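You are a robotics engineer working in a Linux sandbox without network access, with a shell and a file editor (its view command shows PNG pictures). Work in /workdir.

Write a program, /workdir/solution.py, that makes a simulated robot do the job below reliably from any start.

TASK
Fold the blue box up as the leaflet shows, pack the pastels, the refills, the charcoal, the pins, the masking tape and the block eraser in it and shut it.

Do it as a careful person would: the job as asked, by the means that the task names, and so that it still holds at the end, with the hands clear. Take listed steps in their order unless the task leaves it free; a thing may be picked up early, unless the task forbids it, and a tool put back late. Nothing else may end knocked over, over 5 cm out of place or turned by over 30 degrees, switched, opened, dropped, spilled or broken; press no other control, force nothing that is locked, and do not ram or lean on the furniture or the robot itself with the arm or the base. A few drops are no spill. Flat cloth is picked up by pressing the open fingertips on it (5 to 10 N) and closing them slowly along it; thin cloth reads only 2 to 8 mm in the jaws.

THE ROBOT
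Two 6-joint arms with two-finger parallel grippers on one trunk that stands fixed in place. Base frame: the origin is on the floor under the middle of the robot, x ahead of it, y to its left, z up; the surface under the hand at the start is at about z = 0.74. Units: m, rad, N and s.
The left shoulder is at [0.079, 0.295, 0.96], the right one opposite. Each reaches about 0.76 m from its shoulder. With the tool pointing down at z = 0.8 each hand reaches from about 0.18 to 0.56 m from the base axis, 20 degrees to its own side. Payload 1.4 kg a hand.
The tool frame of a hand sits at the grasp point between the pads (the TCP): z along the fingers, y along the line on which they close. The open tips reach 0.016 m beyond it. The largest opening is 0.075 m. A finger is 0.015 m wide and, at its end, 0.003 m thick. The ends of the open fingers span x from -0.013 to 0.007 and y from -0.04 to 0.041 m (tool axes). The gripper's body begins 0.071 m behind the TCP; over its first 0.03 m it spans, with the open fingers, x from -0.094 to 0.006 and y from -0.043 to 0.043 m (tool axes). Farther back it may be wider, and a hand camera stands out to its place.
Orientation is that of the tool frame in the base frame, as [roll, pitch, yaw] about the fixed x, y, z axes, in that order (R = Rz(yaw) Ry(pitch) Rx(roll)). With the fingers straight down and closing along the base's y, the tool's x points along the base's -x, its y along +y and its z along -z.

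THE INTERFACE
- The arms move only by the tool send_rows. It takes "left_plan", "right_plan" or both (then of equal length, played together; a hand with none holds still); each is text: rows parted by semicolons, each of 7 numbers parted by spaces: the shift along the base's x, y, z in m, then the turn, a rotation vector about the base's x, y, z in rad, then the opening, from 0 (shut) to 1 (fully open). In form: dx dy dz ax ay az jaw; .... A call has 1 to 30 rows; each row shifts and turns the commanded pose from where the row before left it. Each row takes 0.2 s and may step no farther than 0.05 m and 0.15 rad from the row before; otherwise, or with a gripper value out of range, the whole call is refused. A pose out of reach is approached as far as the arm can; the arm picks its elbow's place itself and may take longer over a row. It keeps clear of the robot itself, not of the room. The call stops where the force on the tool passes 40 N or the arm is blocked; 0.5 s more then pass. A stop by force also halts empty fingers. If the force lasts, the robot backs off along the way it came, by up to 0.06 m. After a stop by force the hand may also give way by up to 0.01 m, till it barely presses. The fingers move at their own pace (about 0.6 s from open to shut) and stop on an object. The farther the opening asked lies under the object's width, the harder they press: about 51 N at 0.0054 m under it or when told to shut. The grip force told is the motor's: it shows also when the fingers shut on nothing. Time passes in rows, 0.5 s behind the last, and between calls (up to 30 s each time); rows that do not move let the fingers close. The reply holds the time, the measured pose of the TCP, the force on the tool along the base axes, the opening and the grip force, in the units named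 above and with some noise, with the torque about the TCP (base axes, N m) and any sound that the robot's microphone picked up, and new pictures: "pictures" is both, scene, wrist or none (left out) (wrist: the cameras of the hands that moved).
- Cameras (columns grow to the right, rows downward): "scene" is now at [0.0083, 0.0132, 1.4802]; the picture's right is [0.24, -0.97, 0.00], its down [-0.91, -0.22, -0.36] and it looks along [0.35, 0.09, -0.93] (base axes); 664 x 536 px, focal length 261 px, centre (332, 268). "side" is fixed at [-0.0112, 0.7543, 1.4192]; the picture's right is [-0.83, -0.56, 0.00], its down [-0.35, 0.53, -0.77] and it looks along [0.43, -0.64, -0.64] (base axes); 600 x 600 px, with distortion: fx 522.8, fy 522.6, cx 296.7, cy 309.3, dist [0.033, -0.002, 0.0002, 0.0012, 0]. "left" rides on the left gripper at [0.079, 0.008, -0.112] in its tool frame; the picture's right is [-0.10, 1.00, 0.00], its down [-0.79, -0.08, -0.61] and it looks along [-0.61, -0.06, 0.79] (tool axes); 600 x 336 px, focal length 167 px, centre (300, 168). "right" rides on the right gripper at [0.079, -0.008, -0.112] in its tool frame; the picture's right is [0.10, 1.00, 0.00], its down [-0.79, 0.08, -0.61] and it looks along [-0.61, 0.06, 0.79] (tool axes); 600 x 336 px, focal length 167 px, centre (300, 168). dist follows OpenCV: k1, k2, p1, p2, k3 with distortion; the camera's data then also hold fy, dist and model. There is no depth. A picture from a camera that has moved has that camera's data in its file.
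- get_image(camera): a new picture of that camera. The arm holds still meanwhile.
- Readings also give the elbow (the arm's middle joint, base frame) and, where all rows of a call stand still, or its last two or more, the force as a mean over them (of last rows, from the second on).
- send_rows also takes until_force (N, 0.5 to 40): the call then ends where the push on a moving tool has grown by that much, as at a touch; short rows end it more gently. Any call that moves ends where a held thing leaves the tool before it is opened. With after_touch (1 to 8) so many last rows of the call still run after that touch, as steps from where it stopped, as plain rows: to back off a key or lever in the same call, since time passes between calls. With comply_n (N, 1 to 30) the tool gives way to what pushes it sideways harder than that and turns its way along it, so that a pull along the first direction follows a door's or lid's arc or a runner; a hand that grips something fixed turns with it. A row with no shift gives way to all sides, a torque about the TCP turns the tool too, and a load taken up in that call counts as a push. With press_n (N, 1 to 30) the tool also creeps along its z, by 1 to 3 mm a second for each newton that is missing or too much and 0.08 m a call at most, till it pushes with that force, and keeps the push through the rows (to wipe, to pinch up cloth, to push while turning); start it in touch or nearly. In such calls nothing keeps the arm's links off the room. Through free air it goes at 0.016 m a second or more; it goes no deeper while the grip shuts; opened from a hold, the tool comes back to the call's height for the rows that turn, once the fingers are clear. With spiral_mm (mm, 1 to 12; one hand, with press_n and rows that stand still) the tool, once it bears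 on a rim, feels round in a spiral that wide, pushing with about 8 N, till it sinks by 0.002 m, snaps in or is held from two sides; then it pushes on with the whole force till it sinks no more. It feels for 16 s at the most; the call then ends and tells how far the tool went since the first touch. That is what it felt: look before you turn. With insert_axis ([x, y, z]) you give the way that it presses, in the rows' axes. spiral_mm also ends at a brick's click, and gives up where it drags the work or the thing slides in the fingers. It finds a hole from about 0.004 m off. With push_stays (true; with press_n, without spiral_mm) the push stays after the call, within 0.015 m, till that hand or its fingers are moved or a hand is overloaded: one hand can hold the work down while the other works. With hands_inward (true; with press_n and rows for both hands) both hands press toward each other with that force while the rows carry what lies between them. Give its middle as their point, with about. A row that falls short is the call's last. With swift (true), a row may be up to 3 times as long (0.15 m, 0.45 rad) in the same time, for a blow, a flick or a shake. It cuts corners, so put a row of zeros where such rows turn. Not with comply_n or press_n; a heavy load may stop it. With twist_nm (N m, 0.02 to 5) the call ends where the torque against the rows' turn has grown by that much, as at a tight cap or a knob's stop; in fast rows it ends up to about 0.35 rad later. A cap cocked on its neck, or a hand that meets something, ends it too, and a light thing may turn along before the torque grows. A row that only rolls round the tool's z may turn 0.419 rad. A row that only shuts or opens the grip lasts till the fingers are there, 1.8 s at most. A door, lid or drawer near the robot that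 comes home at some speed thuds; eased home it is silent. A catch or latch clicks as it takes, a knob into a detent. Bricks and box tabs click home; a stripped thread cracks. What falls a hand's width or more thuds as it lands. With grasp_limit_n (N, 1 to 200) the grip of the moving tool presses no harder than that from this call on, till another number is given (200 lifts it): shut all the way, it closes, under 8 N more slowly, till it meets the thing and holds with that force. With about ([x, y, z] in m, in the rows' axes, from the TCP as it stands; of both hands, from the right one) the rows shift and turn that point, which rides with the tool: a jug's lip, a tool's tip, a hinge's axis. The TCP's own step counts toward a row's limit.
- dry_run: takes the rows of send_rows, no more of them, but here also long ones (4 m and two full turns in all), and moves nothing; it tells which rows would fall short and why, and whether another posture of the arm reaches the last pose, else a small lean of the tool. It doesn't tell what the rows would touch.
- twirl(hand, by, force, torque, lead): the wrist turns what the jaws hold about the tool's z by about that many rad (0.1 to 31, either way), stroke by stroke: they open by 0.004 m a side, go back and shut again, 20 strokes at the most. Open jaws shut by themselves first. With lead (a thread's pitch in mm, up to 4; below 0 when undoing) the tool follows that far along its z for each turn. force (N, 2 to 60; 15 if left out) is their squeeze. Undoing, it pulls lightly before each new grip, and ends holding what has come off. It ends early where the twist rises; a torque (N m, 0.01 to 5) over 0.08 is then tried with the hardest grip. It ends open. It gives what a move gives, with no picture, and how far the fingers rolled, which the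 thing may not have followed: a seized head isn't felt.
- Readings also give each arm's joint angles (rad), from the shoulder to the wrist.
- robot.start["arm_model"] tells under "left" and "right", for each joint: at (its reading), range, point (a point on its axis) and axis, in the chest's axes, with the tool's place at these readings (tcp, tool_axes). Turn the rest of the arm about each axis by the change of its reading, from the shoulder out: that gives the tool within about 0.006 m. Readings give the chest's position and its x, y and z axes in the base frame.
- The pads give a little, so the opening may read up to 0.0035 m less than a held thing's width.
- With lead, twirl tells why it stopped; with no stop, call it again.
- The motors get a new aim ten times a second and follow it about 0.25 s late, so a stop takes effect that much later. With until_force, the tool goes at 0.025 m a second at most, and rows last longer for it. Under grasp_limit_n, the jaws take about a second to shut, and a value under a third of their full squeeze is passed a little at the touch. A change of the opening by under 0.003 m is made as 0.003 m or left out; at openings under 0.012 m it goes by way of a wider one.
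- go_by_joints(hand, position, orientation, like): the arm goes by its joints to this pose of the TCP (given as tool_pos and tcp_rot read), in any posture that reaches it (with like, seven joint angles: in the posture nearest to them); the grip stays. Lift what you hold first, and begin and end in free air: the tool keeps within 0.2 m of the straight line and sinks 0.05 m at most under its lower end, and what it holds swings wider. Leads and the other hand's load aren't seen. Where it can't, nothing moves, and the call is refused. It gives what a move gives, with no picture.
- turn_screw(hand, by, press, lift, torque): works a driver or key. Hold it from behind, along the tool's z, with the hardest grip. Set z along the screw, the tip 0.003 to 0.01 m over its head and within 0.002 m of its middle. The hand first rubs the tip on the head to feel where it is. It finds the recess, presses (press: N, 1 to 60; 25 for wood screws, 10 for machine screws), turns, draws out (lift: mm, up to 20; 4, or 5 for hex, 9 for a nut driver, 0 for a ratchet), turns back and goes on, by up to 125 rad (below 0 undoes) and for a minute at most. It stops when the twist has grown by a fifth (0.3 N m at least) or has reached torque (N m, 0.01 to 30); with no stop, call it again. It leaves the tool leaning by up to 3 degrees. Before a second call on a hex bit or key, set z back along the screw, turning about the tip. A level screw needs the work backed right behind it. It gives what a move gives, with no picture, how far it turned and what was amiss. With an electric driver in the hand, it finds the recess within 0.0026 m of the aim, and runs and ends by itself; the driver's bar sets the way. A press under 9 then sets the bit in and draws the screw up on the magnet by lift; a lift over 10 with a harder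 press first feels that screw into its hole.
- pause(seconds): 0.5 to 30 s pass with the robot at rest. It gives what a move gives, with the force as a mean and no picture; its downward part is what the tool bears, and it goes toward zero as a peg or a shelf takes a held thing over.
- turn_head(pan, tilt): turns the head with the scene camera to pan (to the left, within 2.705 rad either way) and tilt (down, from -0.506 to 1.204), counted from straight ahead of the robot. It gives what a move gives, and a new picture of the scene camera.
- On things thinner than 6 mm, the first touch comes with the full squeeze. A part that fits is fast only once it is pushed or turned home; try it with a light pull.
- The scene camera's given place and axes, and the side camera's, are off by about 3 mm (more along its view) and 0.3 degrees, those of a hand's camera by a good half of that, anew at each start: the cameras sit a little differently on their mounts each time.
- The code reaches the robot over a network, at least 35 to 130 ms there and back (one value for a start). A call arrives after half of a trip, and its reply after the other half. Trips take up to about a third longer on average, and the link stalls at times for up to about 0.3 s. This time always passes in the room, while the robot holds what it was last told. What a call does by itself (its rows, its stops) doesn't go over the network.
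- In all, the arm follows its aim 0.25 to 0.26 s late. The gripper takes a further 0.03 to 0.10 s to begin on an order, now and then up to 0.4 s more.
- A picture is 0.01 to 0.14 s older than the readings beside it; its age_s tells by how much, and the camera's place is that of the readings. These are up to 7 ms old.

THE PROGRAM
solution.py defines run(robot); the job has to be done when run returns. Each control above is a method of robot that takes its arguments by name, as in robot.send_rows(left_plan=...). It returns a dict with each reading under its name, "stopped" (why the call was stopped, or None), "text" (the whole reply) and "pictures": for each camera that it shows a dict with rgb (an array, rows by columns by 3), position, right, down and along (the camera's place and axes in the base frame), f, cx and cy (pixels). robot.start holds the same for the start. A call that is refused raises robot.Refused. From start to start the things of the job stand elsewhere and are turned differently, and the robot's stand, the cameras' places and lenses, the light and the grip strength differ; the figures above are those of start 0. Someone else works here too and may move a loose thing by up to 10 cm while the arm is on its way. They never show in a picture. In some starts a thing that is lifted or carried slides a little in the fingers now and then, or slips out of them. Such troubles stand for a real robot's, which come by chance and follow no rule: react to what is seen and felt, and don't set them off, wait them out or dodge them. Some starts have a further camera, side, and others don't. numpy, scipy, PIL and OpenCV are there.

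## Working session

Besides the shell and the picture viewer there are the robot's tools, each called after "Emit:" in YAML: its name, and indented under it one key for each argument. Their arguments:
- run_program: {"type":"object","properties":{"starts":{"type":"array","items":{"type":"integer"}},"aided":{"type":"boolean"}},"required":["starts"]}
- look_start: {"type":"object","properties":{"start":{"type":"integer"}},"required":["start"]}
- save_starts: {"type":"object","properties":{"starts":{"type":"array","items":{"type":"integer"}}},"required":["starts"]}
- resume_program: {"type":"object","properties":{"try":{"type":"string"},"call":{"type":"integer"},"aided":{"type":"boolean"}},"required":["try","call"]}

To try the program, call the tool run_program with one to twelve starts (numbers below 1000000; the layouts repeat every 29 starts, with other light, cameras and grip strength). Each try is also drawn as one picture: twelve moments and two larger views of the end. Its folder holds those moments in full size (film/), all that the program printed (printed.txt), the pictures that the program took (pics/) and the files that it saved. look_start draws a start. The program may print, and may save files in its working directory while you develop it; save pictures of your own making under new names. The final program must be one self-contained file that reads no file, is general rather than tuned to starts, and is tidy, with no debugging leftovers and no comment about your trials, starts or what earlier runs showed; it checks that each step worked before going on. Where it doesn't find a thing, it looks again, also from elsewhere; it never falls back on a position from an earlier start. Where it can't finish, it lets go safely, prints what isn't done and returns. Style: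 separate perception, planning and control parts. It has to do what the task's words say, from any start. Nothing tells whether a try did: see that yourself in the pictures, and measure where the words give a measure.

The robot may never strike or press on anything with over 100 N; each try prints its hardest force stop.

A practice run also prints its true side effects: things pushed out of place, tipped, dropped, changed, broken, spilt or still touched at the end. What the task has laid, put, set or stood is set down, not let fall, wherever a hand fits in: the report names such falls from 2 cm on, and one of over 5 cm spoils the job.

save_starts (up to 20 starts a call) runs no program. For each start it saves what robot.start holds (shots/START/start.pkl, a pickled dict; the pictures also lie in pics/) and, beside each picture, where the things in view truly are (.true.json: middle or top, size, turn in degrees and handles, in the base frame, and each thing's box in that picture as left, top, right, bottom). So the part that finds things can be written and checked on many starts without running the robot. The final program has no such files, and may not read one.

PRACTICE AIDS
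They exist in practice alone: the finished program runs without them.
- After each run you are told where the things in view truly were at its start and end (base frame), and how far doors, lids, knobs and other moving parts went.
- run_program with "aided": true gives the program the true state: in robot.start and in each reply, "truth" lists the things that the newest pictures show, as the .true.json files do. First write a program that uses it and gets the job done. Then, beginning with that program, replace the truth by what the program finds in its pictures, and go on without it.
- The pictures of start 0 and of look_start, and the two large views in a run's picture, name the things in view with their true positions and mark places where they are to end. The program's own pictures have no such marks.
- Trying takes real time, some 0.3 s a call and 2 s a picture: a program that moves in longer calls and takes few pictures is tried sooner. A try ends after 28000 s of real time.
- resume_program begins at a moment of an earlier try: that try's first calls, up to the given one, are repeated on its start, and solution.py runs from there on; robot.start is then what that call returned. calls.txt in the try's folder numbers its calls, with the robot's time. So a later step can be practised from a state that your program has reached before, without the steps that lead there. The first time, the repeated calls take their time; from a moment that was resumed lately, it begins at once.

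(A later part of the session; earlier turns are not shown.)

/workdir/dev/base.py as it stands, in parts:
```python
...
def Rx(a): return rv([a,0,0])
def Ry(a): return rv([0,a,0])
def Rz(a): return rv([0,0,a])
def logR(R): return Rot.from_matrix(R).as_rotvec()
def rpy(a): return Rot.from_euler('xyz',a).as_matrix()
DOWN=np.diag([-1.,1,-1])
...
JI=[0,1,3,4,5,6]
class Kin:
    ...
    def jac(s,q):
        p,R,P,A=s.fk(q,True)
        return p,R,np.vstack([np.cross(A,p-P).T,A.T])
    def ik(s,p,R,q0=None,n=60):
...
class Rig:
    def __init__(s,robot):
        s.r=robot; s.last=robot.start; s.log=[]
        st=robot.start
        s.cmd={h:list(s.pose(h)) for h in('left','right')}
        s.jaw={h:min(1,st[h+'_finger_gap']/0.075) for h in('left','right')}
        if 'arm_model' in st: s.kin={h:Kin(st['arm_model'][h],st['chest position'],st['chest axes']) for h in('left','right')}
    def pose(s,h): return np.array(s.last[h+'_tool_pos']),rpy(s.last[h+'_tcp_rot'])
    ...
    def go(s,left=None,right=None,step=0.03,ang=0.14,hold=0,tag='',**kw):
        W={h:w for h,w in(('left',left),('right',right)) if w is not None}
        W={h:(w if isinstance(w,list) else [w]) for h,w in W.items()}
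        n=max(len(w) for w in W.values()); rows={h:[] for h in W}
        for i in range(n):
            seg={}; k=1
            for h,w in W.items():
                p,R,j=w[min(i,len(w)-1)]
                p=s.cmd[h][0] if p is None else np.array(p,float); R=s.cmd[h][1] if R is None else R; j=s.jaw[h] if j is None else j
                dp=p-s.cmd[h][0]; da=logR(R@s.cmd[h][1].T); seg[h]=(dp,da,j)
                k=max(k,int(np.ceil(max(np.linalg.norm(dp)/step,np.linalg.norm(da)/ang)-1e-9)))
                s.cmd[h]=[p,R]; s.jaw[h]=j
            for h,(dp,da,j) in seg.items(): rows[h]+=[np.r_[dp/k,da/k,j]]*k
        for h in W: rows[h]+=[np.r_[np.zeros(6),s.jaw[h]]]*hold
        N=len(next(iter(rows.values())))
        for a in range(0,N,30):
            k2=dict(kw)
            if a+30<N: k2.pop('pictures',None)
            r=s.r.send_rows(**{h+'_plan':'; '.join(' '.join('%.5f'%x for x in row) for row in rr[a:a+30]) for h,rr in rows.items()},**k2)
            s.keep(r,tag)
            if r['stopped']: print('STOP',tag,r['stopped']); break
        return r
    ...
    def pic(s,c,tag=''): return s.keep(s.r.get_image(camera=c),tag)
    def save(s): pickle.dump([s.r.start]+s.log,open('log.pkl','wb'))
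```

View /workdir/tmp/a.png

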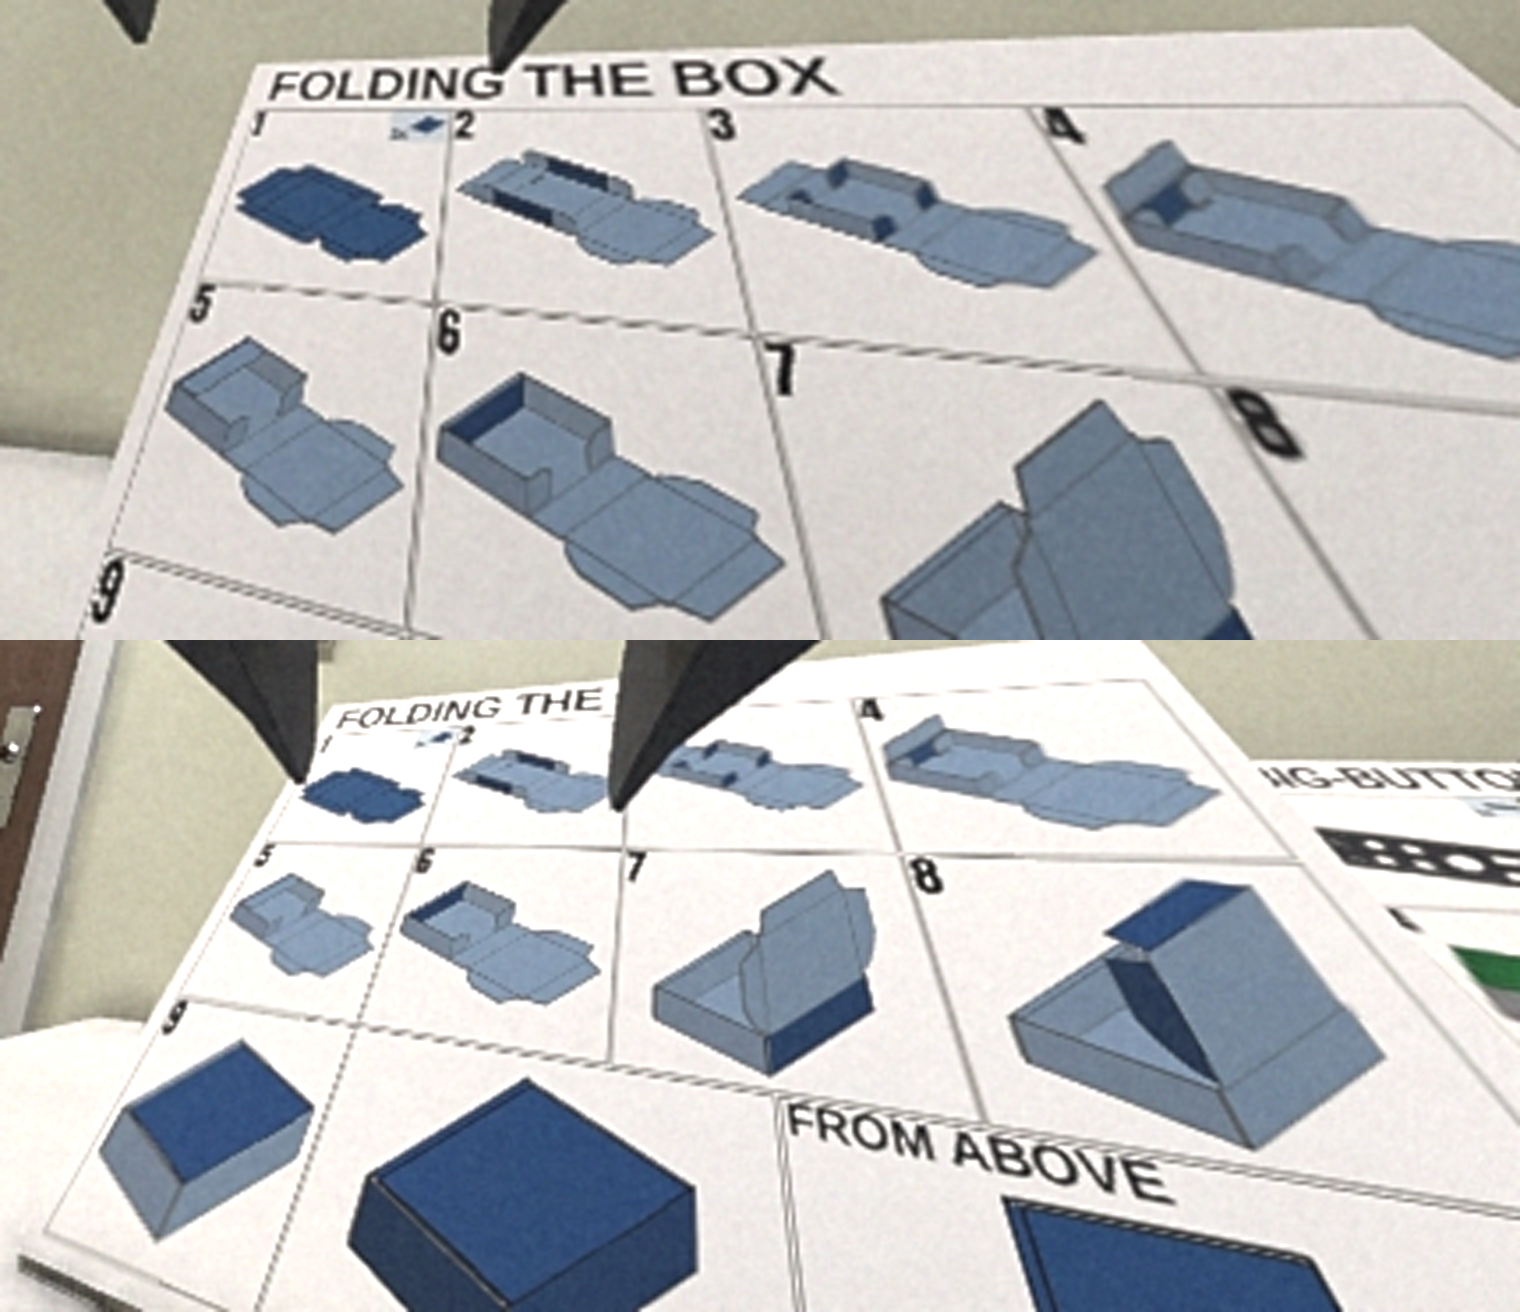

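```bash
cd /workdir; cat > tmp/geo.py <<'EOF'
import json,glob,pickle,numpy as np,collections,cv2
acc=collections.defaultdict(lambda:collections.defaultdict(list))
lists=[]
for s in range(29):
    th={}
    for f in glob.glob(f'shots/{s}/pics/*.true.json'):
        for t in json.load(open(f))['things']: th[t['name']]=t
    lists.append(th)
th={}
for r in pickle.load(open('runs/003_start11/log.pkl','rb')):
    for t in r.get('truth',[]): th[t['name']]=t
lists.append(th)
print(th.get('box leaflet'))
yaws=[]
for th in lists:
    b=th['blue box']; c=np.array(b['centre'][:2]); y=np.radians(b['yaw'])
    if 'blue box lid flap' in th:
        d=np.array(th['blue box lid flap']['centre'][:2])-c; y=np.arctan2(d[1],d[0])-np.pi/2
    yaws.append(y)
    R=np.array([[np.cos(y),np.sin(y)],[-np.sin(y),np.cos(y)]])
    for n,t in th.items():
        if n.startswith('blue box '):
            for k in('centre','pivot','handles','top'):
                if k in t: acc[n][k].append(R@(np.array(t[k]).ravel()[:2]-c))
for n in sorted(acc): print(n,{k:(np.round(1e3*np.mean(v,0),1).tolist(),len(v)) for k,v in acc[n].items()})
# rectified side views
def proj(cam,P):
    d=P-np.array(cam['position']); x=d@np.array(cam['right']); y=d@np.array(cam['down']); z=d@np.array(cam['along'])
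    x=x/z;y=y/z
    if 'dist' in cam:
        k1,k2,p1,p2,k3=cam['dist']; r2=x*x+y*y; s=1+k1*r2+k2*r2*r2
        x,y=x*s+2*p1*x*y+p2*(r2+2*x*x),y*s+p1*(r2+2*y*y)+2*p2*x*y
    return np.stack([cam['f']*x+cam['cx'],cam.get('fy',cam['f'])*y+cam['cy']],-1)
S=3
V,U=np.meshgrid(np.arange(-190*S,310*S)/S/1e3,np.arange(-160*S,160*S)/S/1e3)
out=[]
for s in range(29):
    st=pickle.load(open(f'shots/{s}/start.pkl','rb')); b=lists[s]['blue box']; y=yaws[s]
    P=np.stack([b['centre'][0]+U*np.cos(y)-V*np.sin(y),b['centre'][1]+U*np.sin(y)+V*np.cos(y),0*U+0.743],-1)
    cam=st['pictures']['side']; uv=proj(cam,P).astype(np.float32)
    im=cv2.remap(cam['rgb'],uv[...,0]-.5,uv[...,1]-.5,cv2.INTER_CUBIC)
    out.append(im)
def blue(im):
    f=im.astype(np.float32); return cv2.GaussianBlur((f[...,2]-f[...,0])/(f.sum(2)+30),(0,0),2)
ref=blue(out[11]); al=[]
for im in out:
    W=np.eye(2,3,dtype=np.float32)
    try:
        cc,W=cv2.findTransformECC(ref,blue(im),W,cv2.MOTION_EUCLIDEAN)
    except Exception: continue
    if cc>0.93: al.append((im,W))
print(len(al))
Wm=np.mean([W for _,W in al],0); print(Wm)
Wi=cv2.invertAffineTransform(Wm.astype(np.float32))
ims=[]
for im,W in al:
    M=np.vstack([W,[0,0,1]])@np.vstack([Wi,[0,0,1]])
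    w=cv2.warpAffine(im,M[:2],im.shape[1::-1],flags=cv2.INTER_LINEAR|cv2.WARP_INVERSE_MAP).astype(np.float32)
    ims.append(w/w[380:580,470:670,2].mean()*150)
g=np.clip(np.mean(ims,0),0,255).astype(np.uint8)[...,::-1].copy()
cv2.imwrite('tmp/rect.png',g)
for v in range(-180,310,20):
    cv2.line(g,((v+190)*S,0),((v+190)*S,8),(0,0,255)); cv2.putText(g,str(v),((v+190)*S-12,20),0,0.4,(0,0,255))
for u in range(-140,160,20):
    cv2.line(g,(0,(u+160)*S),(8,(u+160)*S),(0,0,255)); cv2.putText(g,str(u),(10,(u+160)*S+4),0,0.4,(0,0,255))
cv2.imwrite('tmp/a.png',g)
EOF
python3 tmp/geo.py
```

```text
{'name': 'box leaflet', 'centre': [0.733, -0.095, 0.873], 'size': [0.42, 0.193, 0.265], 'yaw': -102.0, 'tilt': 0, 'foot_top_z': [0.74, 1.005]}
blue box back wall {'centre': ([0.0, 97.7], 15), 'pivot': ([0.1, 74.1], 15)}
blue box front wall {'centre': ([-0.0, -98.0], 18), 'pivot': ([-0.1, -74.1], 18)}
blue box inner wall {'centre': ([0.1, -151.0], 16), 'pivot': ([0.1, -127.9], 16), 'handles': ([0.1, -166.2], 16)}
blue box inside {'top': ([-0.0, 1.7], 30)}
blue box left back ear {'centre': ([-120.0, 97.0], 24), 'pivot': ([-120.8, 70.5], 24), 'handles': ([-110.5, 117.1], 24)}
blue box left front ear {'centre': ([-120.1, -100.0], 21), 'pivot': ([-120.7, -70.8], 21), 'handles': ([-110.4, -122.8], 21)}
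blue box left lid wing {'centre': ([-110.0, 193.2], 19), 'pivot': ([-92.0, 190.3], 19), 'handles': ([-123.1, 204.0], 19)}
blue box left side {'centre': ([-120.1, -0.1], 24), 'pivot': ([-96.3, -0.1], 24)}
blue box lid {'centre': ([-0.1, 190.3], 14), 'pivot': ([0.0, 121.2], 14)}
blue box lid flap {'centre': ([0.0, 278.4], 16), 'pivot': ([0.0, 259.2], 16), 'handles': ([-0.0, 290.3], 16)}
blue box right back ear {'centre': ([119.7, 97.1], 2), 'pivot': ([120.6, 70.5], 2), 'handles': ([115.7, 117.2], 2)}
blue box right front ear {'centre': ([120.0, -100.2], 6), 'pivot': ([120.5, -71.0], 6), 'handles': ([115.7, -123.0], 6)}
blue box right lid wing {'centre': ([109.9, 193.3], 6), 'pivot': ([92.0, 190.4], 6), 'handles': ([122.9, 204.3], 6)}
blue box right side {'centre': ([119.9, -0.2], 4), 'pivot': ([96.4, -0.1], 4)}
blue box wall top {'centre': ([0.1, -124.8], 17), 'pivot': ([0.1, -121.2], 17)}
21
[[ 0.99994975 -0.00899833  4.2693763 ]
 [ 0.00899833  0.99994975  2.3284009 ]]
```

View /workdir/tmp/a.png

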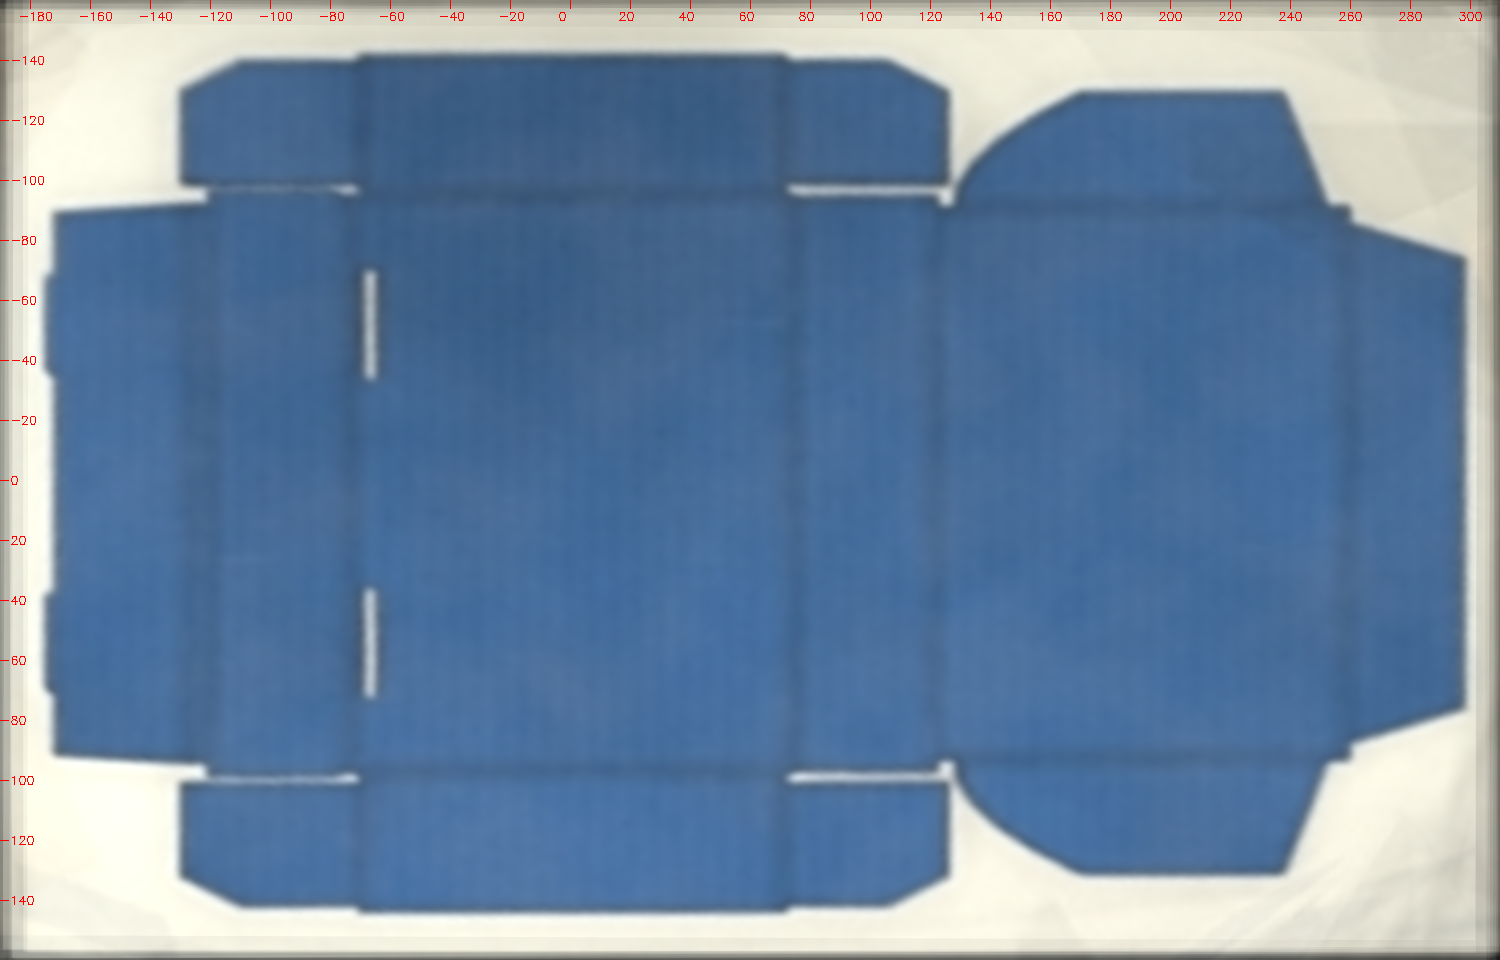

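```bash
cd /workdir; cat > dev/vis.py <<'EOF'
TABLE=0.740
CARD=0.0028
def _sym(half): return half+[(-u,v) for u,v in half[::-1]]
def _panels():
    P={'base':(None,None,None,_sym([(96.4,-74.1),(96.4,74.1)])),
       'front':('base',(0,-74.1),(-1,0),_sym([(97.8,-121.2),(97.8,-74.1)])),
       'top':('front',(0,-121.2),(-1,0),_sym([(93.6,-127.9),(93.6,-121.2)])),
       'inner':('top',(0,-127.9),(-1,0),_sym([(36,-172.6),(37.5,-175.4),(68.5,-175.4),(70,-172.6),(90.5,-172.6),(93.6,-127.9)])),
       'back':('base',(0,74.1),(1,0),_sym([(96.4,74.1),(96.4,122)])),
       'lid':('back',(0,121.2),(1,0),_sym([(92.5,121.2),(92.5,259.2)])),
       'flap':('lid',(0,259.2),(1,0),_sym([(87,259.2),(75,297.5)]))}
    for n,s in(('near',-1),('far',1)):
        m=lambda pts:[(s*u,v) for u,v in pts][::s]
        P[n]=('base',(s*96.4,0),(0,-s),m([(96.4,-71.5),(143.4,-71.5),(143.4,71.5),(96.4,71.5)]))
        P[n+'_fear']=(n,(0,-70.8),(-1,0),m([(99.6,-130),(131,-130),(141.5,-110.5),(141.5,-70.8),(99.6,-70.8)]))
        P[n+'_bear']=(n,(0,70.5),(1,0),m([(99.6,70.5),(141.5,70.5),(141.5,105),(131,125),(99.6,125)]))
        P[n+'_wing']=('lid',(s*92,0),(0,-s),m([(92,127),(98.5,128),(105,132),(112,139),(121,151.5),(131,169),(131,237),(92,252)]))
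    return P
PANELS=_panels()
NAMES=[n for n in PANELS if n!='base']
def T(R=np.eye(3),p=(0,0,0)):
    M=np.eye(4); M[:3,:3]=R; M[:3,3]=p; return M
def app(M,P): return np.asarray(P)@M[:3,:3].T+M[:3,3]
def inv(M): return T(M[:3,:3].T,-M[:3,:3].T@M[:3,3])
def rod(v): return cv2.Rodrigues(np.asarray(v,float))[0]
def frames(ang):
    F={'base':np.eye(4)}
    for n in NAMES:
        par,h,a,_=PANELS[n]; h=np.array([h[0]/1e3,h[1]/1e3,CARD/2]); R=rod(np.array([a[0],a[1],0.])*ang.get(n,0)*D)
        F[n]=F[par]@T(R,h-R@h)
    return F
def boxT(x,y,yaw): return T(Rz(yaw),(x,y,TABLE))
def camT(c): 
    R=np.array([c['right'],c['down'],c['along']],float).T
    U,_,Vt=np.linalg.svd(R); return T(U@Vt,c['position'])
def pix(c,Q):
    z=np.maximum(Q[...,2],1e-3); x=Q[...,0]/z; y=Q[...,1]/z
    if 'dist' in c:
        k1,k2,p1,p2,k3=c['dist']; r2=np.minimum(x*x+y*y,2); s=1+k1*r2+k2*r2*r2
        x,y=x*s+2*p1*x*y+p2*(r2+2*x*x),y*s+p1*(r2+2*y*y)+2*p2*x*y
    return np.stack([c['f']*x+c['cx']-.5,c.get('fy',c['f'])*y+c['cy']-.5],-1)
def _samples():
    S={}
    for n,(_,_,_,poly) in PANELS.items():
        poly=np.array(poly,float)/1e3; pts=[];dirs=[]
        for a,b in zip(poly,np.roll(poly,-1,0)):
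            L=np.linalg.norm(b-a); k=int(L/0.004)
            for t in (np.arange(k)+.5)/max(k,1):
                for z in(0,CARD): pts.append([*(a+t*(b-a)),z]); dirs.append([*(b-a)/L,0])
        S[n]=(np.array(pts),np.array(dirs))
    return S
SAMPLES=_samples()
def clipz(Q,z0=0.01):
    out=[]
    for a,b in zip(Q,np.roll(Q,-1,0)):
        if a[2]>=z0: out.append(a)
        if (a[2]>=z0)!=(b[2]>=z0): out.append(a+(b-a)*(z0-a[2])/(b[2]-a[2]))
    return np.array(out)
def silhouette(c,M,F,sc=3):
    H,W=c['rgb'].shape[:2]; m=np.zeros((H*sc,W*sc),np.uint8)
    for n,(_,_,_,poly) in PANELS.items():
        P=np.array(poly)/1e3; A=app(M@F[n],np.c_[P,0*P[:,0]]); B=app(M@F[n],np.c_[P,0*P[:,0]+CARD])
        faces=[A,B]+[np.array([A[i-1],A[i],B[i],B[i-1]]) for i in range(len(P))]
        for Q in faces:
            if Q[:,2].min()<0.01: Q=clipz(Q)
            if len(Q)>2: cv2.fillPoly(m,[np.round(((pix(c,Q)+.5)*sc-.5)*16).astype(np.int32)],255,shift=4)
    return m
def look(m,p,sc=3):
    q=np.round((p+.5)*sc-.5).astype(int)
    return m[np.clip(q[...,1],0,m.shape[0]-1),np.clip(q[...,0],0,m.shape[1]-1)]>0
def outline(c,M,F):
    """silhouette samples: panel index, local point, pixel, outward normal"""
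    H,W=c['rgb'].shape[:2]; m=silhouette(c,M,F); out=[]
    for i,n in enumerate(PANELS):
        P,Dn=SAMPLES[n]; Q=app(M@F[n],P); p=pix(c,Q); t=pix(c,app(M@F[n],P+Dn*1e-3))-p
        t/=np.linalg.norm(t,axis=1)[:,None]+1e-9; nr=np.c_[t[:,1],-t[:,0]]
        nr[look(m,p+nr*1.5)]*=-1
        ok=(Q[:,2]>0.03)&(p[:,0]>4)&(p[:,0]<W-5)&(p[:,1]>4)&(p[:,1]<H-5)
        ok&=~look(m,p+nr*0.6)&~look(m,p+nr*2)&~look(m,p+nr*3.5)&look(m,p-nr*1.5)&look(m,p-nr*3)
        pr=p.reshape(-1,2,2); d=((pr[:,0]-pr[:,1])*nr[0::2]).sum(1)
        both=ok[0::2]&ok[1::2]; ok[0::2]&=~(both&(d<0)); ok[1::2]&=~(both&(d>=0))
        out.append(np.c_[np.full(ok.sum(),i),P[ok],p[ok],nr[ok]])
    o=np.vstack(out); return o[:,0].astype(int),o[:,1:4],o[:,4:6],o[:,6:8]
def maps(c):
    if '_maps' not in c:
        f=c['rgb'].astype(np.float32); s=cv2.GaussianBlur(f,(0,0),0.8)
        c['_maps']=((s[...,2]-s[...,0])/(s.sum(2)+25),cv2.GaussianBlur(f[...,0]*.6+f[...,1]*.4,(0,0),0.5))
    return c['_maps']
def edges(c,p,nr,reach):
    blue,lum=maps(c); ts=np.arange(-reach-4,reach+4.01,0.5); g=(p[:,None]+ts[None,:,None]*nr[:,None]).astype(np.float32)
    b=cv2.remap(blue,g[...,0],g[...,1],cv2.INTER_LINEAR,borderMode=cv2.BORDER_REPLICATE); l=cv2.remap(lum,g[...,0],g[...,1],cv2.INTER_LINEAR,borderMode=cv2.BORDER_REPLICATE)
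    k=np.arange(8,len(ts)-8); bi=(b[:,k-5]+b[:,k-7])/2; bo=(b[:,k+5]+b[:,k+7])/2; li=(l[:,k-4]+l[:,k-6])/2; lo=(l[:,k+4]+l[:,k+6])/2
    gr=(l[:,k+1]-l[:,k-1])/(lo+10)
    good=(bi>0.13)&(bo<0.11)&(bi-bo>0.09)&(lo>1.25*li)
    sc=np.where(good,gr*np.exp(-0.5*(ts[k]/(reach*0.9))**2),0); j=sc.argmax(1); r=np.arange(len(p)); ok=sc[r,j]>0.04; j=k[j]
    w=j[:,None]+np.arange(-3,4); gg=np.maximum(l[r[:,None],w+1]-l[r[:,None],w-1],0)**2
    return (gg*ts[w]).sum(1)/(gg.sum(1)+1e-9),ok
def fit_cam(c,M,ang={},reaches=(25,15,8,4,2.5),prior=(0.02,0.1)):
    """M: box frame -> camera frame"""
    F=frames(ang); FF=np.array([F[n] for n in PANELS]); x=np.zeros(6); c0=np.array([0,0,0.13])
    def MM(x): R=rod(x[3:]); return T(R,c0-R@c0+x[:3])@M
    for re in reaches:
        i,P,p,nr=outline(c,MM(x),F)
        if len(p)<10: return MM(x),0,9,None
        d,ok=edges(c,p,nr,re); Pb=np.einsum('nij,nj->ni',FF[i,:3,:3],P)+FF[i,:3,3]
        Pb,tg,nr=Pb[ok],(p+d[:,None]*nr)[ok],nr[ok]
        res=lambda x:np.r_[((pix(c,app(MM(x),Pb))-tg)*nr).sum(1),x[:3]/prior[0],x[3:]/prior[1]]
        s=least_squares(res,x,loss='cauchy',f_scale=max(re/5,0.5),x_scale=[.01]*3+[.05]*3,max_nfev=15); x=s.x
    r=s.fun[:-6]; cov=np.linalg.inv(s.jac.T@s.jac+1e-9*np.eye(6))
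    return MM(x),int((abs(r)<1).sum()),float(np.sqrt(np.mean(np.minimum(r*r,1)))) if len(r) else 9,np.sqrt(np.diag(cov))
def draw(c,M,ang={},sc=2,extra=()):
    im=cv2.resize((255*(c['rgb'][...,::-1]/255.)**0.7).astype(np.uint8),None,fx=sc,fy=sc,interpolation=cv2.INTER_CUBIC); F=frames(ang)
    for n,(_,_,_,poly) in PANELS.items():
        P=np.array(poly)/1e3; Q=clipz(app(M@F[n],np.c_[P,0*P[:,0]+CARD]))
        if len(Q)>2: cv2.polylines(im,[np.round(((pix(c,Q)+.5)*sc-.5)*16).astype(np.int32)],True,(0,255,255),1,cv2.LINE_AA,4)
    for Q in extra:
        for q in pix(c,np.atleast_2d(Q)): cv2.circle(im,tuple(int(a) for a in (q+.5)*sc),2,(0,0,255),-1)
    return im
EOF
cat > dev/e2.py <<'EOF'
def run(robot):
    g=Rig(robot)
    try:
        b=[t for t in robot.start['truth'] if t['name']=='blue box'][0]; B=boxT(*b['centre'][:2],b['yaw']*D)
        PK={'left':([0.25,0.45,1.0],DOWN,1),'right':([0.25,-0.45,1.0],DOWN,1)}
        g.go(**PK); g.pic('scene','scene')
        rng=np.random.default_rng(int(abs(b['centre'][0]*1e3)))
        for h,s in(('left',1),('right',-1)):
            n=0
            while n<22:
                p=app(B,[rng.uniform(-0.12,0.08),rng.uniform(-0.15,0.15)+0.05,rng.uniform(0.06,0.16)])
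                az=np.arctan2(p[1]-s*0.3,p[0]-0.06)
                R=Rz(az)@Ry(-rng.uniform(-10,45)*D)@Rx(rng.uniform(-35,35)*D)@Rz(rng.uniform(-80,80)*D)@DOWN
                q,e=g.kin[h].ik(p,R,g.q(h))
                if e>1e-4 or (p+R@[0.079,0,-0.112])[2]<0.85: continue
                n+=1
                r=g.go(**{h:(p,R,1 if n>3 else 0)},pictures='wrist',tag='cal'+h,hold=1)
            g.go(**{h:PK[h]})
    finally: g.save()
EOF
cat dev/base.py dev/vis.py dev/e2.py > solution.py
```

```text
(no output)
```

Emit:
run_program:
  starts: [6,15,22]
  aided: true

```text
start 6: the program ran to its end; ended at 134 s after 48 calls; force stops 0; side effects: none; picture: runs/004_start6/film.png
truly, at the start (base frame, m): blue box middle [0.444, -0.031, 0.741], turned -11.0 degrees; pastels middle [0.505, 0.389, 0.753], turned 85.0 degrees; blue box inside top [0.444, -0.029, 0.743], turned -11.0 degrees; refills middle [0.486, -0.366, 0.753], turned 68.0 degrees; charcoal middle [0.421, 0.402, 0.753], turned 75.0 degrees; pins middle [0.41, -0.328, 0.753], turned 58.0 degrees; masking tape middle [0.337, 0.416, 0.754], turned 84.0 degrees; block eraser middle [0.333, -0.291, 0.753], turned 67.0 degrees; blue box left lid wing middle [0.372, 0.18, 0.741], turned to 0.0 degrees (shut 90.0, open 0.0); blue box left back ear middle [0.344, 0.087, 0.741], turned to 0.0 degrees (shut 90.0, open 0.0); blue box left front ear middle [0.307, -0.106, 0.741], turned to -0.0 degrees (shut 90.0, open 0.0); blue box lid middle [0.48, 0.156, 0.741], turned to 0.0 degrees (shut 90.0, open 0.0); blue box back wall middle [0.462, 0.065, 0.741], turned to -0.0 degrees (shut 90.0, open 0.0); blue box wall top middle [0.42, -0.153, 0.741], turned to -0.0 degrees (shut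 90.0, open 0.0); blue box inner wall middle [0.415, -0.179, 0.741], turned to 0.0 degrees (shut 90.0, open 0.0); blue box front wall middle [0.425, -0.127, 0.741], turned to -0.0 degrees (shut 90.0, open 0.0)
truly, at the end (base frame, m): blue box middle [0.444, -0.031, 0.741], turned -11.0 degrees; pastels middle [0.505, 0.389, 0.753], turned 85.0 degrees; blue box inside top [0.444, -0.029, 0.743], turned -11.0 degrees; refills middle [0.486, -0.366, 0.753], turned 68.0 degrees; charcoal middle [0.421, 0.402, 0.753], turned 75.0 degrees; pins middle [0.41, -0.328, 0.753], turned 58.0 degrees; masking tape middle [0.337, 0.416, 0.754], turned 84.0 degrees; block eraser middle [0.333, -0.291, 0.753], turned 67.0 degrees; felt pad middle [0.421, 0.402, 0.742], turned 81.0 degrees; cork pad middle [0.41, -0.328, 0.742], turned 64.0 degrees; blue box left lid wing middle [0.372, 0.18, 0.741], turned to 0.0 degrees (shut 90.0, open 0.0); blue box inner wall middle [0.415, -0.179, 0.741], turned to 0.0 degrees (shut 90.0, open 0.0); rocker button middle [0.58, -0.43, 0.748], turned -90.0 degrees; square button middle [0.58, -0.485, 0.748], turned -90.0 degrees; blue box lid flap middle [0.496, 0.243, 0.741], turned to 0.0 degrees (shut 90.0, open 0.0); blue box wall top middle [0.42, -0.153, 0.741], turned to -0.0 degrees (shut 90.0, open 0.0)
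truly, parts that move: blue box left lid wing turns from 90 (shut) to 0 (open) degrees: 0 at the start, 0 to 0 on the way, 0 at the end; blue box left back ear turns from 90 (shut) to 0 (open) degrees: 0 at the start, 0 to 0 on the way, 0 at the end; blue box left front ear turns from 90 (shut) to 0 (open) degrees: -0 at the start, -0 to -0 on the way, -0 at the end; blue box lid turns from 90 (shut) to 0 (open) degrees: 0 at the start, 0 to 0 on the way, 0 at the end; blue box back wall turns from 90 (shut) to 0 (open) degrees: -0 at the start, -0 to -0 on the way, -0 at the end; blue box wall top turns from 90 (shut) to 0 (open) degrees: -0 at the start, -0 to -0 on the way, -0 at the end; blue box inner wall turns from 90 (shut) to 0 (open) degrees: 0 at the start, 0 to 0 on the way, 0 at the end; blue box front wall turns from 90 (shut) to 0 (open) degrees: -0 at the start, -0 to -0 on the way, -0 at the end

start 15: the program ran to its end; ended at 140 s after 48 calls; force stops 0; side effects: none; picture: runs/004_start15/film.png
truly, at the start (base frame, m): blue box middle [0.461, -0.035, 0.741], turned 5.0 degrees; pastels middle [0.296, 0.383, 0.753], turned -89.0 degrees; blue box inside top [0.461, -0.033, 0.743], turned 5.0 degrees; refills middle [0.513, -0.319, 0.753], turned -76.0 degrees; charcoal middle [0.381, 0.378, 0.753], turned -99.0 degrees; pins middle [0.597, -0.304, 0.753], turned -86.0 degrees; masking tape middle [0.466, 0.373, 0.754], turned -90.0 degrees; block eraser middle [0.681, -0.289, 0.753], turned -77.0 degrees; blue box left lid wing middle [0.334, 0.147, 0.741], turned to 0.0 degrees (shut 90.0, open 0.0); blue box left back ear middle [0.333, 0.051, 0.741], turned to 0.0 degrees (shut 90.0, open 0.0); blue box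 lid middle [0.443, 0.155, 0.741], turned to 0.0 degrees (shut 90.0, open 0.0); blue box back wall middle [0.452, 0.063, 0.741], turned to -0.0 degrees (shut 90.0, open 0.0); blue box lid flap middle [0.435, 0.242, 0.741], turned to 0.0 degrees (shut 90.0, open 0.0); blue box left side middle [0.342, -0.046, 0.741], turned to 0.0 degrees (shut 90.0, open 0.0); handset back shell middle [0.553, -0.64, 0.75], turned -90.0 degrees; square button middle [0.58, -0.485, 0.748], turned -90.0 degrees
truly, at the end (base frame, m): blue box middle [0.461, -0.035, 0.741], turned 5.0 degrees; pastels middle [0.296, 0.383, 0.753], turned -89.0 degrees; blue box inside top [0.461, -0.033, 0.743], turned 5.0 degrees; refills middle [0.513, -0.319, 0.753], turned -76.0 degrees; charcoal middle [0.381, 0.378, 0.753], turned -99.0 degrees; pins middle [0.597, -0.304, 0.753], turned -86.0 degrees; masking tape middle [0.466, 0.373, 0.754], turned -90.0 degrees; block eraser middle [0.681, -0.289, 0.753], turned -77.0 degrees; felt pad middle [0.381, 0.378, 0.742], turned -93.0 degrees; blue box lid flap middle [0.435, 0.242, 0.741], turned to 0.0 degrees (shut 90.0, open 0.0); blue box left lid wing middle [0.334, 0.147, 0.741], turned to 0.0 degrees (shut 90.0, open 0.0); blue box left front ear middle [0.351, -0.146, 0.741], turned to -0.0 degrees (shut 90.0, open 0.0); rocker button middle [0.58, -0.43, 0.748], turned -90.0 degrees; square button middle [0.58, -0.485, 0.748], turned -90.0 degrees; blue box lid middle [0.443, 0.155, 0.741], turned to 0.0 degrees (shut 90.0, open 0.0); handset back shell middle [0.553, -0.64, 0.75], turned -90.0 degrees
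truly, parts that move: blue box left lid wing turns from 90 (shut) to 0 (open) degrees: 0 at the start, 0 to 0 on the way, 0 at the end; blue box left back ear turns from 90 (shut) to 0 (open) degrees: 0 at the start, 0 to 0 on the way, 0 at the end; blue box lid turns from 90 (shut) to 0 (open) degrees: 0 at the start, 0 to 0 on the way, 0 at the end; blue box back wall turns from 90 (shut) to 0 (open) degrees: -0 at the start, -0 to -0 on the way, -0 at the end; blue box lid flap turns from 90 (shut) to 0 (open) degrees: 0 at the start, 0 to 0 on the way, 0 at the end; blue box left side turns from 90 (shut) to 0 (open) degrees: 0 at the start, 0 to 0 on the way, 0 at the end; blue box left front ear turns from 90 (shut) to 0 (open) degrees: -0 at the start, -0 to -0 on the way, -0 at the end; blue box right side turns from 90 (shut) to 0 (open) degrees: 0 at the start, 0 to 0 on the way, 0 at the end

start 22: the program ran to its end; ended at 117 s after 48 calls; force stops 0; side effects: none; picture: runs/004_start22/film.png
truly, at the start (base frame, m): blue box middle [0.435, -0.014, 0.741], turned -5.0 degrees; pastels middle [0.509, 0.404, 0.753], turned -108.0 degrees; blue box inside top [0.435, -0.012, 0.743], turned -5.0 degrees; refills middle [0.446, -0.318, 0.753], turned -82.0 degrees; charcoal middle [0.588, 0.373, 0.753], turned -118.0 degrees; pins middle [0.531, -0.312, 0.753], turned -92.0 degrees; masking tape middle [0.667, 0.341, 0.754], turned -109.0 degrees; block eraser middle [0.616, -0.306, 0.753], turned -83.0 degrees; cork pad middle [0.531, -0.312, 0.742], turned -86.0 degrees; blue box lid flap middle [0.462, 0.263, 0.741], turned to 0.0 degrees (shut 90.0, open 0.0); rocker button middle [0.58, -0.43, 0.748], turned -90.0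 degrees; square button middle [0.58, -0.485, 0.748], turned -90.0 degrees; blue box left lid wing middle [0.344, 0.189, 0.741], turned to 0.0 degrees (shut 90.0, open 0.0); blue box inner wall middle [0.421, -0.164, 0.741], turned to 0.0 degrees (shut 90.0, open 0.0); handset back shell middle [0.553, -0.64, 0.75], turned -90.0 degrees; blue box wall top middle [0.424, -0.138, 0.741], turned to -0.0 degrees (shut 90.0, open 0.0)
truly, at the end (base frame, m): blue box middle [0.435, -0.014, 0.741], turned -5.0 degrees; pastels middle [0.509, 0.404, 0.753], turned -108.0 degrees; blue box inside top [0.435, -0.012, 0.743], turned -5.0 degrees; refills middle [0.446, -0.318, 0.753], turned -82.0 degrees; charcoal middle [0.588, 0.373, 0.753], turned -118.0 degrees; pins middle [0.531, -0.312, 0.753], turned -92.0 degrees; masking tape middle [0.667, 0.341, 0.754], turned -109.0 degrees; block eraser middle [0.616, -0.306, 0.753], turned -83.0 degrees; blue box left lid wing middle [0.344, 0.189, 0.741], turned to 0.0 degrees (shut 90.0, open 0.0); blue box lid flap middle [0.462, 0.263, 0.741], turned to 0.0 degrees (shut 90.0, open 0.0); cork pad middle [0.531, -0.312, 0.742], turned -86.0 degrees; blue box inner wall middle [0.421, -0.164, 0.741], turned to 0.0 degrees (shut 90.0, open 0.0); blue box left front ear middle [0.306, -0.102, 0.741], turned to -0.0 degrees (shut 90.0, open 0.0); blue box wall top middle [0.424, -0.138, 0.741], turned to -0.0 degrees (shut 90.0, open 0.0); blue box lid middle [0.453, 0.176, 0.741], turned to 0.0 degrees (shut 90.0, open 0.0); felt pad middle [0.588, 0.373, 0.742], turned -112.0 degrees
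truly, parts that move: blue box lid flap turns from 90 (shut) to 0 (open) degrees: 0 at the start, 0 to 0 on the way, 0 at the end; blue box left lid wing turns from 90 (shut) to 0 (open) degrees: 0 at the start, 0 to 0 on the way, 0 at the end; blue box inner wall turns from 90 (shut) to 0 (open) degrees: 0 at the start, 0 to 0 on the way, 0 at the end; blue box wall top turns from 90 (shut) to 0 (open) degrees: -0 at the start, -0 to -0 on the way, -0 at the end; blue box lid turns from 90 (shut) to 0 (open) degrees: 0 at the start, 0 to 0 on the way, 0 at the end; blue box back wall turns from 90 (shut) to 0 (open) degrees: -0 at the start, -0 to -0 on the way, -0 at the end; blue box right side turns from 90 (shut) to 0 (open) degrees: 0 at the start, 0 to 0 on the way, 0 at the end; blue box right back ear turns from 90 (shut) to 0 (open) degrees: 0 at the start, 0 to 0 on the way, 0 at the end
```

```bash
cd /workdir; cat > tmp/cal.py <<'EOF'
exec(open('dev/base.py').read()); exec(open('dev/vis.py').read())
out={}
for s in(6,15,22):
    L=pickle.load(open(f'runs/004_start{s}/log.pkl','rb'))
    b=[t for t in L[0]['truth'] if t['name']=='blue box'][0]; B=boxT(*b['centre'][:2],b['yaw']*D)
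    c=[r for r in L[1:] if r['tag']=='scene'][0]['pictures']['scene']
    M,n,rms,sd=fit_cam(c,inv(camT(c))@B,reaches=(6,4,2.5,2.5),prior=(0.003,0.005)); B2=camT(c)@M
    print('scene',n,rms,(B2[:3,3]-B[:3,3])*1e3,logR(B2[:3,:3]@B[:3,:3].T)/D)
    B=boxT(*b['centre'][:2],np.arctan2(B2[1,0],B2[0,0]))
    ims=[]
    for r in L[1:]:
        if not r['tag'].startswith('cal') or not r.get('pictures'): continue
        h=r['tag'][3:]; c=r['pictures'][h]; C=camT(c); W=T(rpy(r[h+'_tcp_rot']),r[h+'_tool_pos'])
        t=time.time(); M,n,rms,sd=fit_cam(c,inv(C)@B); t=time.time()-t
        Wt=B@inv(M)@inv(C)@W
        if s==6: print(h,n,'%.2f %.1fs'%(rms,t),'dp',np.round((Wt[:3,3]-W[:3,3])*1e3,1),'dR',np.round(logR(Wt[:3,:3]@W[:3,:3].T)/D,1),'tool',np.round(logR(W[:3,:3].T@Wt[:3,:3])/D,1),'sd',None if sd is None else np.round(sd[:3]*1e3,1))
        out.setdefault((s,h),[]).append(dict(q=np.array(r[h+'_joint angles'])[JI],W=W,Wt=Wt,n=n,rms=rms,sd=sd,cmd=r['cmd'][h],F=r[h+'_ft_force'],tq=r[h+'_wrist_torque'],X=inv(W)@C,st={k:L[0][k] for k in('arm_model','chest position','chest axes')}))
        if len(ims)<4 and s==6: ims.append(draw(c,M,sc=1.5))
    if s==6: cv2.imwrite('tmp/a.png',np.vstack([np.hstack(ims[:2]),np.hstack(ims[2:])]))
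pickle.dump(out,open('tmp/cal.pkl','wb'))
EOF
python3 tmp/cal.py
```

```text
scene 347 0.13251961420067734 [-0.2985 -2.0611  6.2445] [ 0.073   0.0248 -0.0225]
left 117 0.15 0.1s dp [-4.6 -5.   1.4] dR [-1.3 -2.9 -1. ] tool [ 0.2 -2.9  1.6] sd [4.5 1.3 1.9]
left 163 0.15 0.1s dp [-7.4 -8.9 -0.7] dR [-1.6 -1.7 -0.9] tool [-1.6 -1.9 -0.3] sd [0.6 1.1 0.9]
left 243 0.16 0.1s dp [-7.5 -9.7  4.1] dR [-1.1 -2.4 -1.3] tool [ 2.8 -0.9  0. ] sd [0.6 0.2 0.3]
left 248 0.15 0.1s dp [-1.2 -3.6  1.2] dR [-0.9 -4.4 -0.8] tool [-1.5 -2.8  3.2] sd [0.4 0.4 0.3]
left 250 0.19 0.1s dp [-4.7 -7.5 -4.4] dR [-2.1 -2.7 -0.8] tool [ 2.5 -2.5  0.3] sd [0.4 0.2 0.1]
left 177 0.14 0.1s dp [-4.3 -2.7 -0.5] dR [-0.9 -4.2 -0.6] tool [-0.  -3.5  2.5] sd [1.5 0.7 0.5]
left 248 0.15 0.1s dp [-1.9 -4.6 -5.1] dR [-1.6 -3.9 -0.7] tool [ 0.5 -4.   1.5] sd [0.6 0.5 0.3]
left 147 0.15 0.1s dp [-5.7 -6.8  0.7] dR [-1.5 -3.1 -1.1] tool [-0.1 -3.   2. ] sd [2.5 0.6 0.8]
left 196 0.14 0.1s dp [-7.8 -8.3 -5.9] dR [-2.1 -1.8 -0.7] tool [-0.8 -2.5 -0.9] sd [0.7 0.6 0.4]
left 252 0.17 0.1s dp [-10.9  -8.6  -7.5] dR [-1.7 -1.9 -1.1] tool [ 2.5 -1.   0.1] sd [0.3 0.4 0.2]
left 234 0.18 0.1s dp [-7.6 -8.2 -8. ] dR [-2.2 -2.2 -0.6] tool [-0.9 -2.9 -0.9] sd [0.4 0.7 0.2]
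left 194 0.20 0.1s dp [-1.3 -7.6  7.4] dR [-1.3 -3.6 -0.9] tool [-2.9  0.1  2.7] sd [1.1 0.5 0.5]
left 184 0.15 0.1s dp [-6.4 -9.  -3.5] dR [-1.7 -2.1 -0.9] tool [ 2.2 -1.7 -0.9] sd [0.9 0.5 0.5]
left 175 0.15 0.1s dp [-3.2 -7.6  0.4] dR [-1.7 -3.5 -0.9] tool [-2.4 -2.4  2.1] sd [0.8 0.4 0.3]
left 214 0.13 0.1s dp [-4.  -5.1  4.8] dR [-0.4 -3.8 -1.2] tool [ 1.4 -3.   2.2] sd [1.4 0.5 0.5]
left 226 0.16 0.1s dp [ -3.  -15.    0.2] dR [-3.8 -3.7 -1. ] tool [ 3.4 -4.   1. ] sd [0.4 0.3 0.3]
left 228 0.17 0.1s dp [-2.8 -2.  -1.4] dR [-0.9 -4.  -0.7] tool [ 0.2 -3.3  2.6] sd [0.3 0.2 0.2]
left 198 0.14 0.1s dp [-7.1 -8.9 -0.3] dR [-1.6 -2.3 -1.3] tool [-0.  -2.9  1.1] sd [2.  0.5 0.8]
left 181 0.15 0.1s dp [-3.2 -7.8  3.1] dR [-1.1 -2.8 -1. ] tool [ 3.  -1.3 -0. ] sd [0.3 0.5 0.6]
left 178 0.14 0.1s dp [-6.4 -9.  -6.3] dR [-2.3 -2.7 -0.8] tool [-1.4 -3.2  1. ] sd [1.  0.8 1.1]
left 158 0.12 0.1s dp [-6.8 -7.3  3.2] dR [-1.  -2.5 -1.3] tool [ 2.6 -1.4  0.7] sd [1.3 1.5 0.9]
left 236 0.16 0.1s dp [-5.6 -9.6  0. ] dR [-1.4 -2.8 -1.1] tool [ 2.8 -1.5  0.9] sd [0.4 0.3 0.2]
right 173 0.13 0.1s dp [ 2.6 -2.3  2.6] dR [ 2.8 -0.2 -4.9] tool [-0.8 -0.5  5.5] sd [1.3 0.5 0.8]
right 174 0.16 0.1s dp [-1.4 -1.4 -0.9] dR [ 1.1 -0.1 -5.6] tool [ 0.4 -1.1  5.6] sd [0.6 0.5 0.7]
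right 165 0.21 0.1s dp [-1.9 -8.1 -4.2] dR [ 2.9  2.1 -3.7] tool [ 0.3 -0.2  5.1] sd [0.5 0.3 0.4]
right 182 0.16 0.1s dp [ 3.  -3.8  4. ] dR [ 0.4  1.9 -4.8] tool [-0.5 -1.3  5. ] sd [1.3 0.5 0.5]
right 155 0.14 0.1s dp [-4.6 -2.9 -1. ] dR [ 2.1  2.4 -3.8] tool [ 0.2 -0.5  4.9] sd [1.6 0.7 1. ]
right 204 0.13 0.1s dp [-1.  -4.4  2.3] dR [ 0.   0.8 -5.6] tool [ 0.9 -1.1  5.5] sd [1.4 0.9 1.3]
right 199 0.16 0.1s dp [-4.3 -1.8  4.8] dR [ 2.6  2.2 -3.7] tool [-0.2 -0.9  4.9] sd [1.2 0.5 0.6]
right 182 0.12 0.1s dp [-1.5 -0.6 -3. ] dR [ 4.2  0.3 -3.1] tool [-0.1 -0.9  5.1] sd [1.3 0.7 1.1]
right 183 0.22 0.1s dp [-2.7 -5.6  3.1] dR [-0.2  2.  -4.7] tool [ 0.9 -0.9  5. ] sd [0.4 0.8 1.1]
right 192 0.15 0.1s dp [-1.9 -0.8  0.7] dR [ 0.6 -1.2 -5.8] tool [ 1.  -1.6  5.6] sd [1.1 0.4 0.2]
right 167 0.21 0.1s dp [ 0.5 -4.   1.5] dR [-0.5  2.4 -4.2] tool [ 0.1 -0.7  4.8] sd [0.2 0.6 0.5]
right 255 0.14 0.1s dp [-3.8 -1.4 -0.3] dR [ 3.6  0.8 -3.3] tool [-0.4 -0.7  4.9] sd [0.8 0.4 0.4]
right 183 0.17 0.1s dp [-0.3 -1.5  2.1] dR [ 3.8 -1.  -4.5] tool [-0.3 -1.   5.9] sd [1.6 1.  1.1]
right 201 0.14 0.1s dp [ 4.9 -3.   4.1] dR [-0.   1.4 -5.1] tool [-0.8 -1.4  5. ] sd [1.5 0.6 0.8]
right 166 0.20 0.1s dp [-4.1 -5.8 -2.4] dR [ 3.6 -0.6 -4.6] tool [ 0.3 -0.4  5.8] sd [0.8 0.4 0.6]
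right 207 0.15 0.1s dp [-4.1 -3.8  2.3] dR [ 1.3  1.  -5. ] tool [ 1.  -0.9  5.1] sd [1.1 0.8 1. ]
right 176 0.14 0.1s dp [-2.1 -4.3  2.7] dR [ 1.2  2.4 -3.8] tool [-0.1 -0.7  4.6] sd [0.4 0.9 1.3]
right 255 0.18 0.1s dp [-3.4 -3.4 -2.3] dR [ 2.1 -2.  -5.8] tool [ 0.3 -0.7  6.5] sd [1.4 0.6 1.4]
right 252 0.23 0.1s dp [-0.4  0.5 -1.1] dR [ 2.1 -2.1 -5.3] tool [-0.4 -1.   6. ] sd [0.6 0.5 0.4]
right 159 0.14 0.1s dp [ 2.5 -1.4  0.1] dR [ 1.7 -1.7 -5.6] tool [-0.6 -0.8  6.1] sd [1.2 1.3 0.9]
right 185 0.11 0.1s dp [ 0.1 -1.7  3.1] dR [ 2.6 -0.1 -4.7] tool [-0.7 -0.7  5.3] sd [1.7 0.6 0.3]
right 157 0.15 0.1s dp [ 3.2 -3.8  3.9] dR [ 2.5  0.1 -5.1] tool [-0.7 -0.9  5.5] sd [1.2 0.5 0.8]
scene 341 0.14328831424042834 [-0.5946  8.5016  2.6885] [0.4167 0.2133 0.6351]
scene 344 0.1380232366843197 [2.9559 0.1401 6.2511] [ 0.1681  0.085  -0.3144]
```

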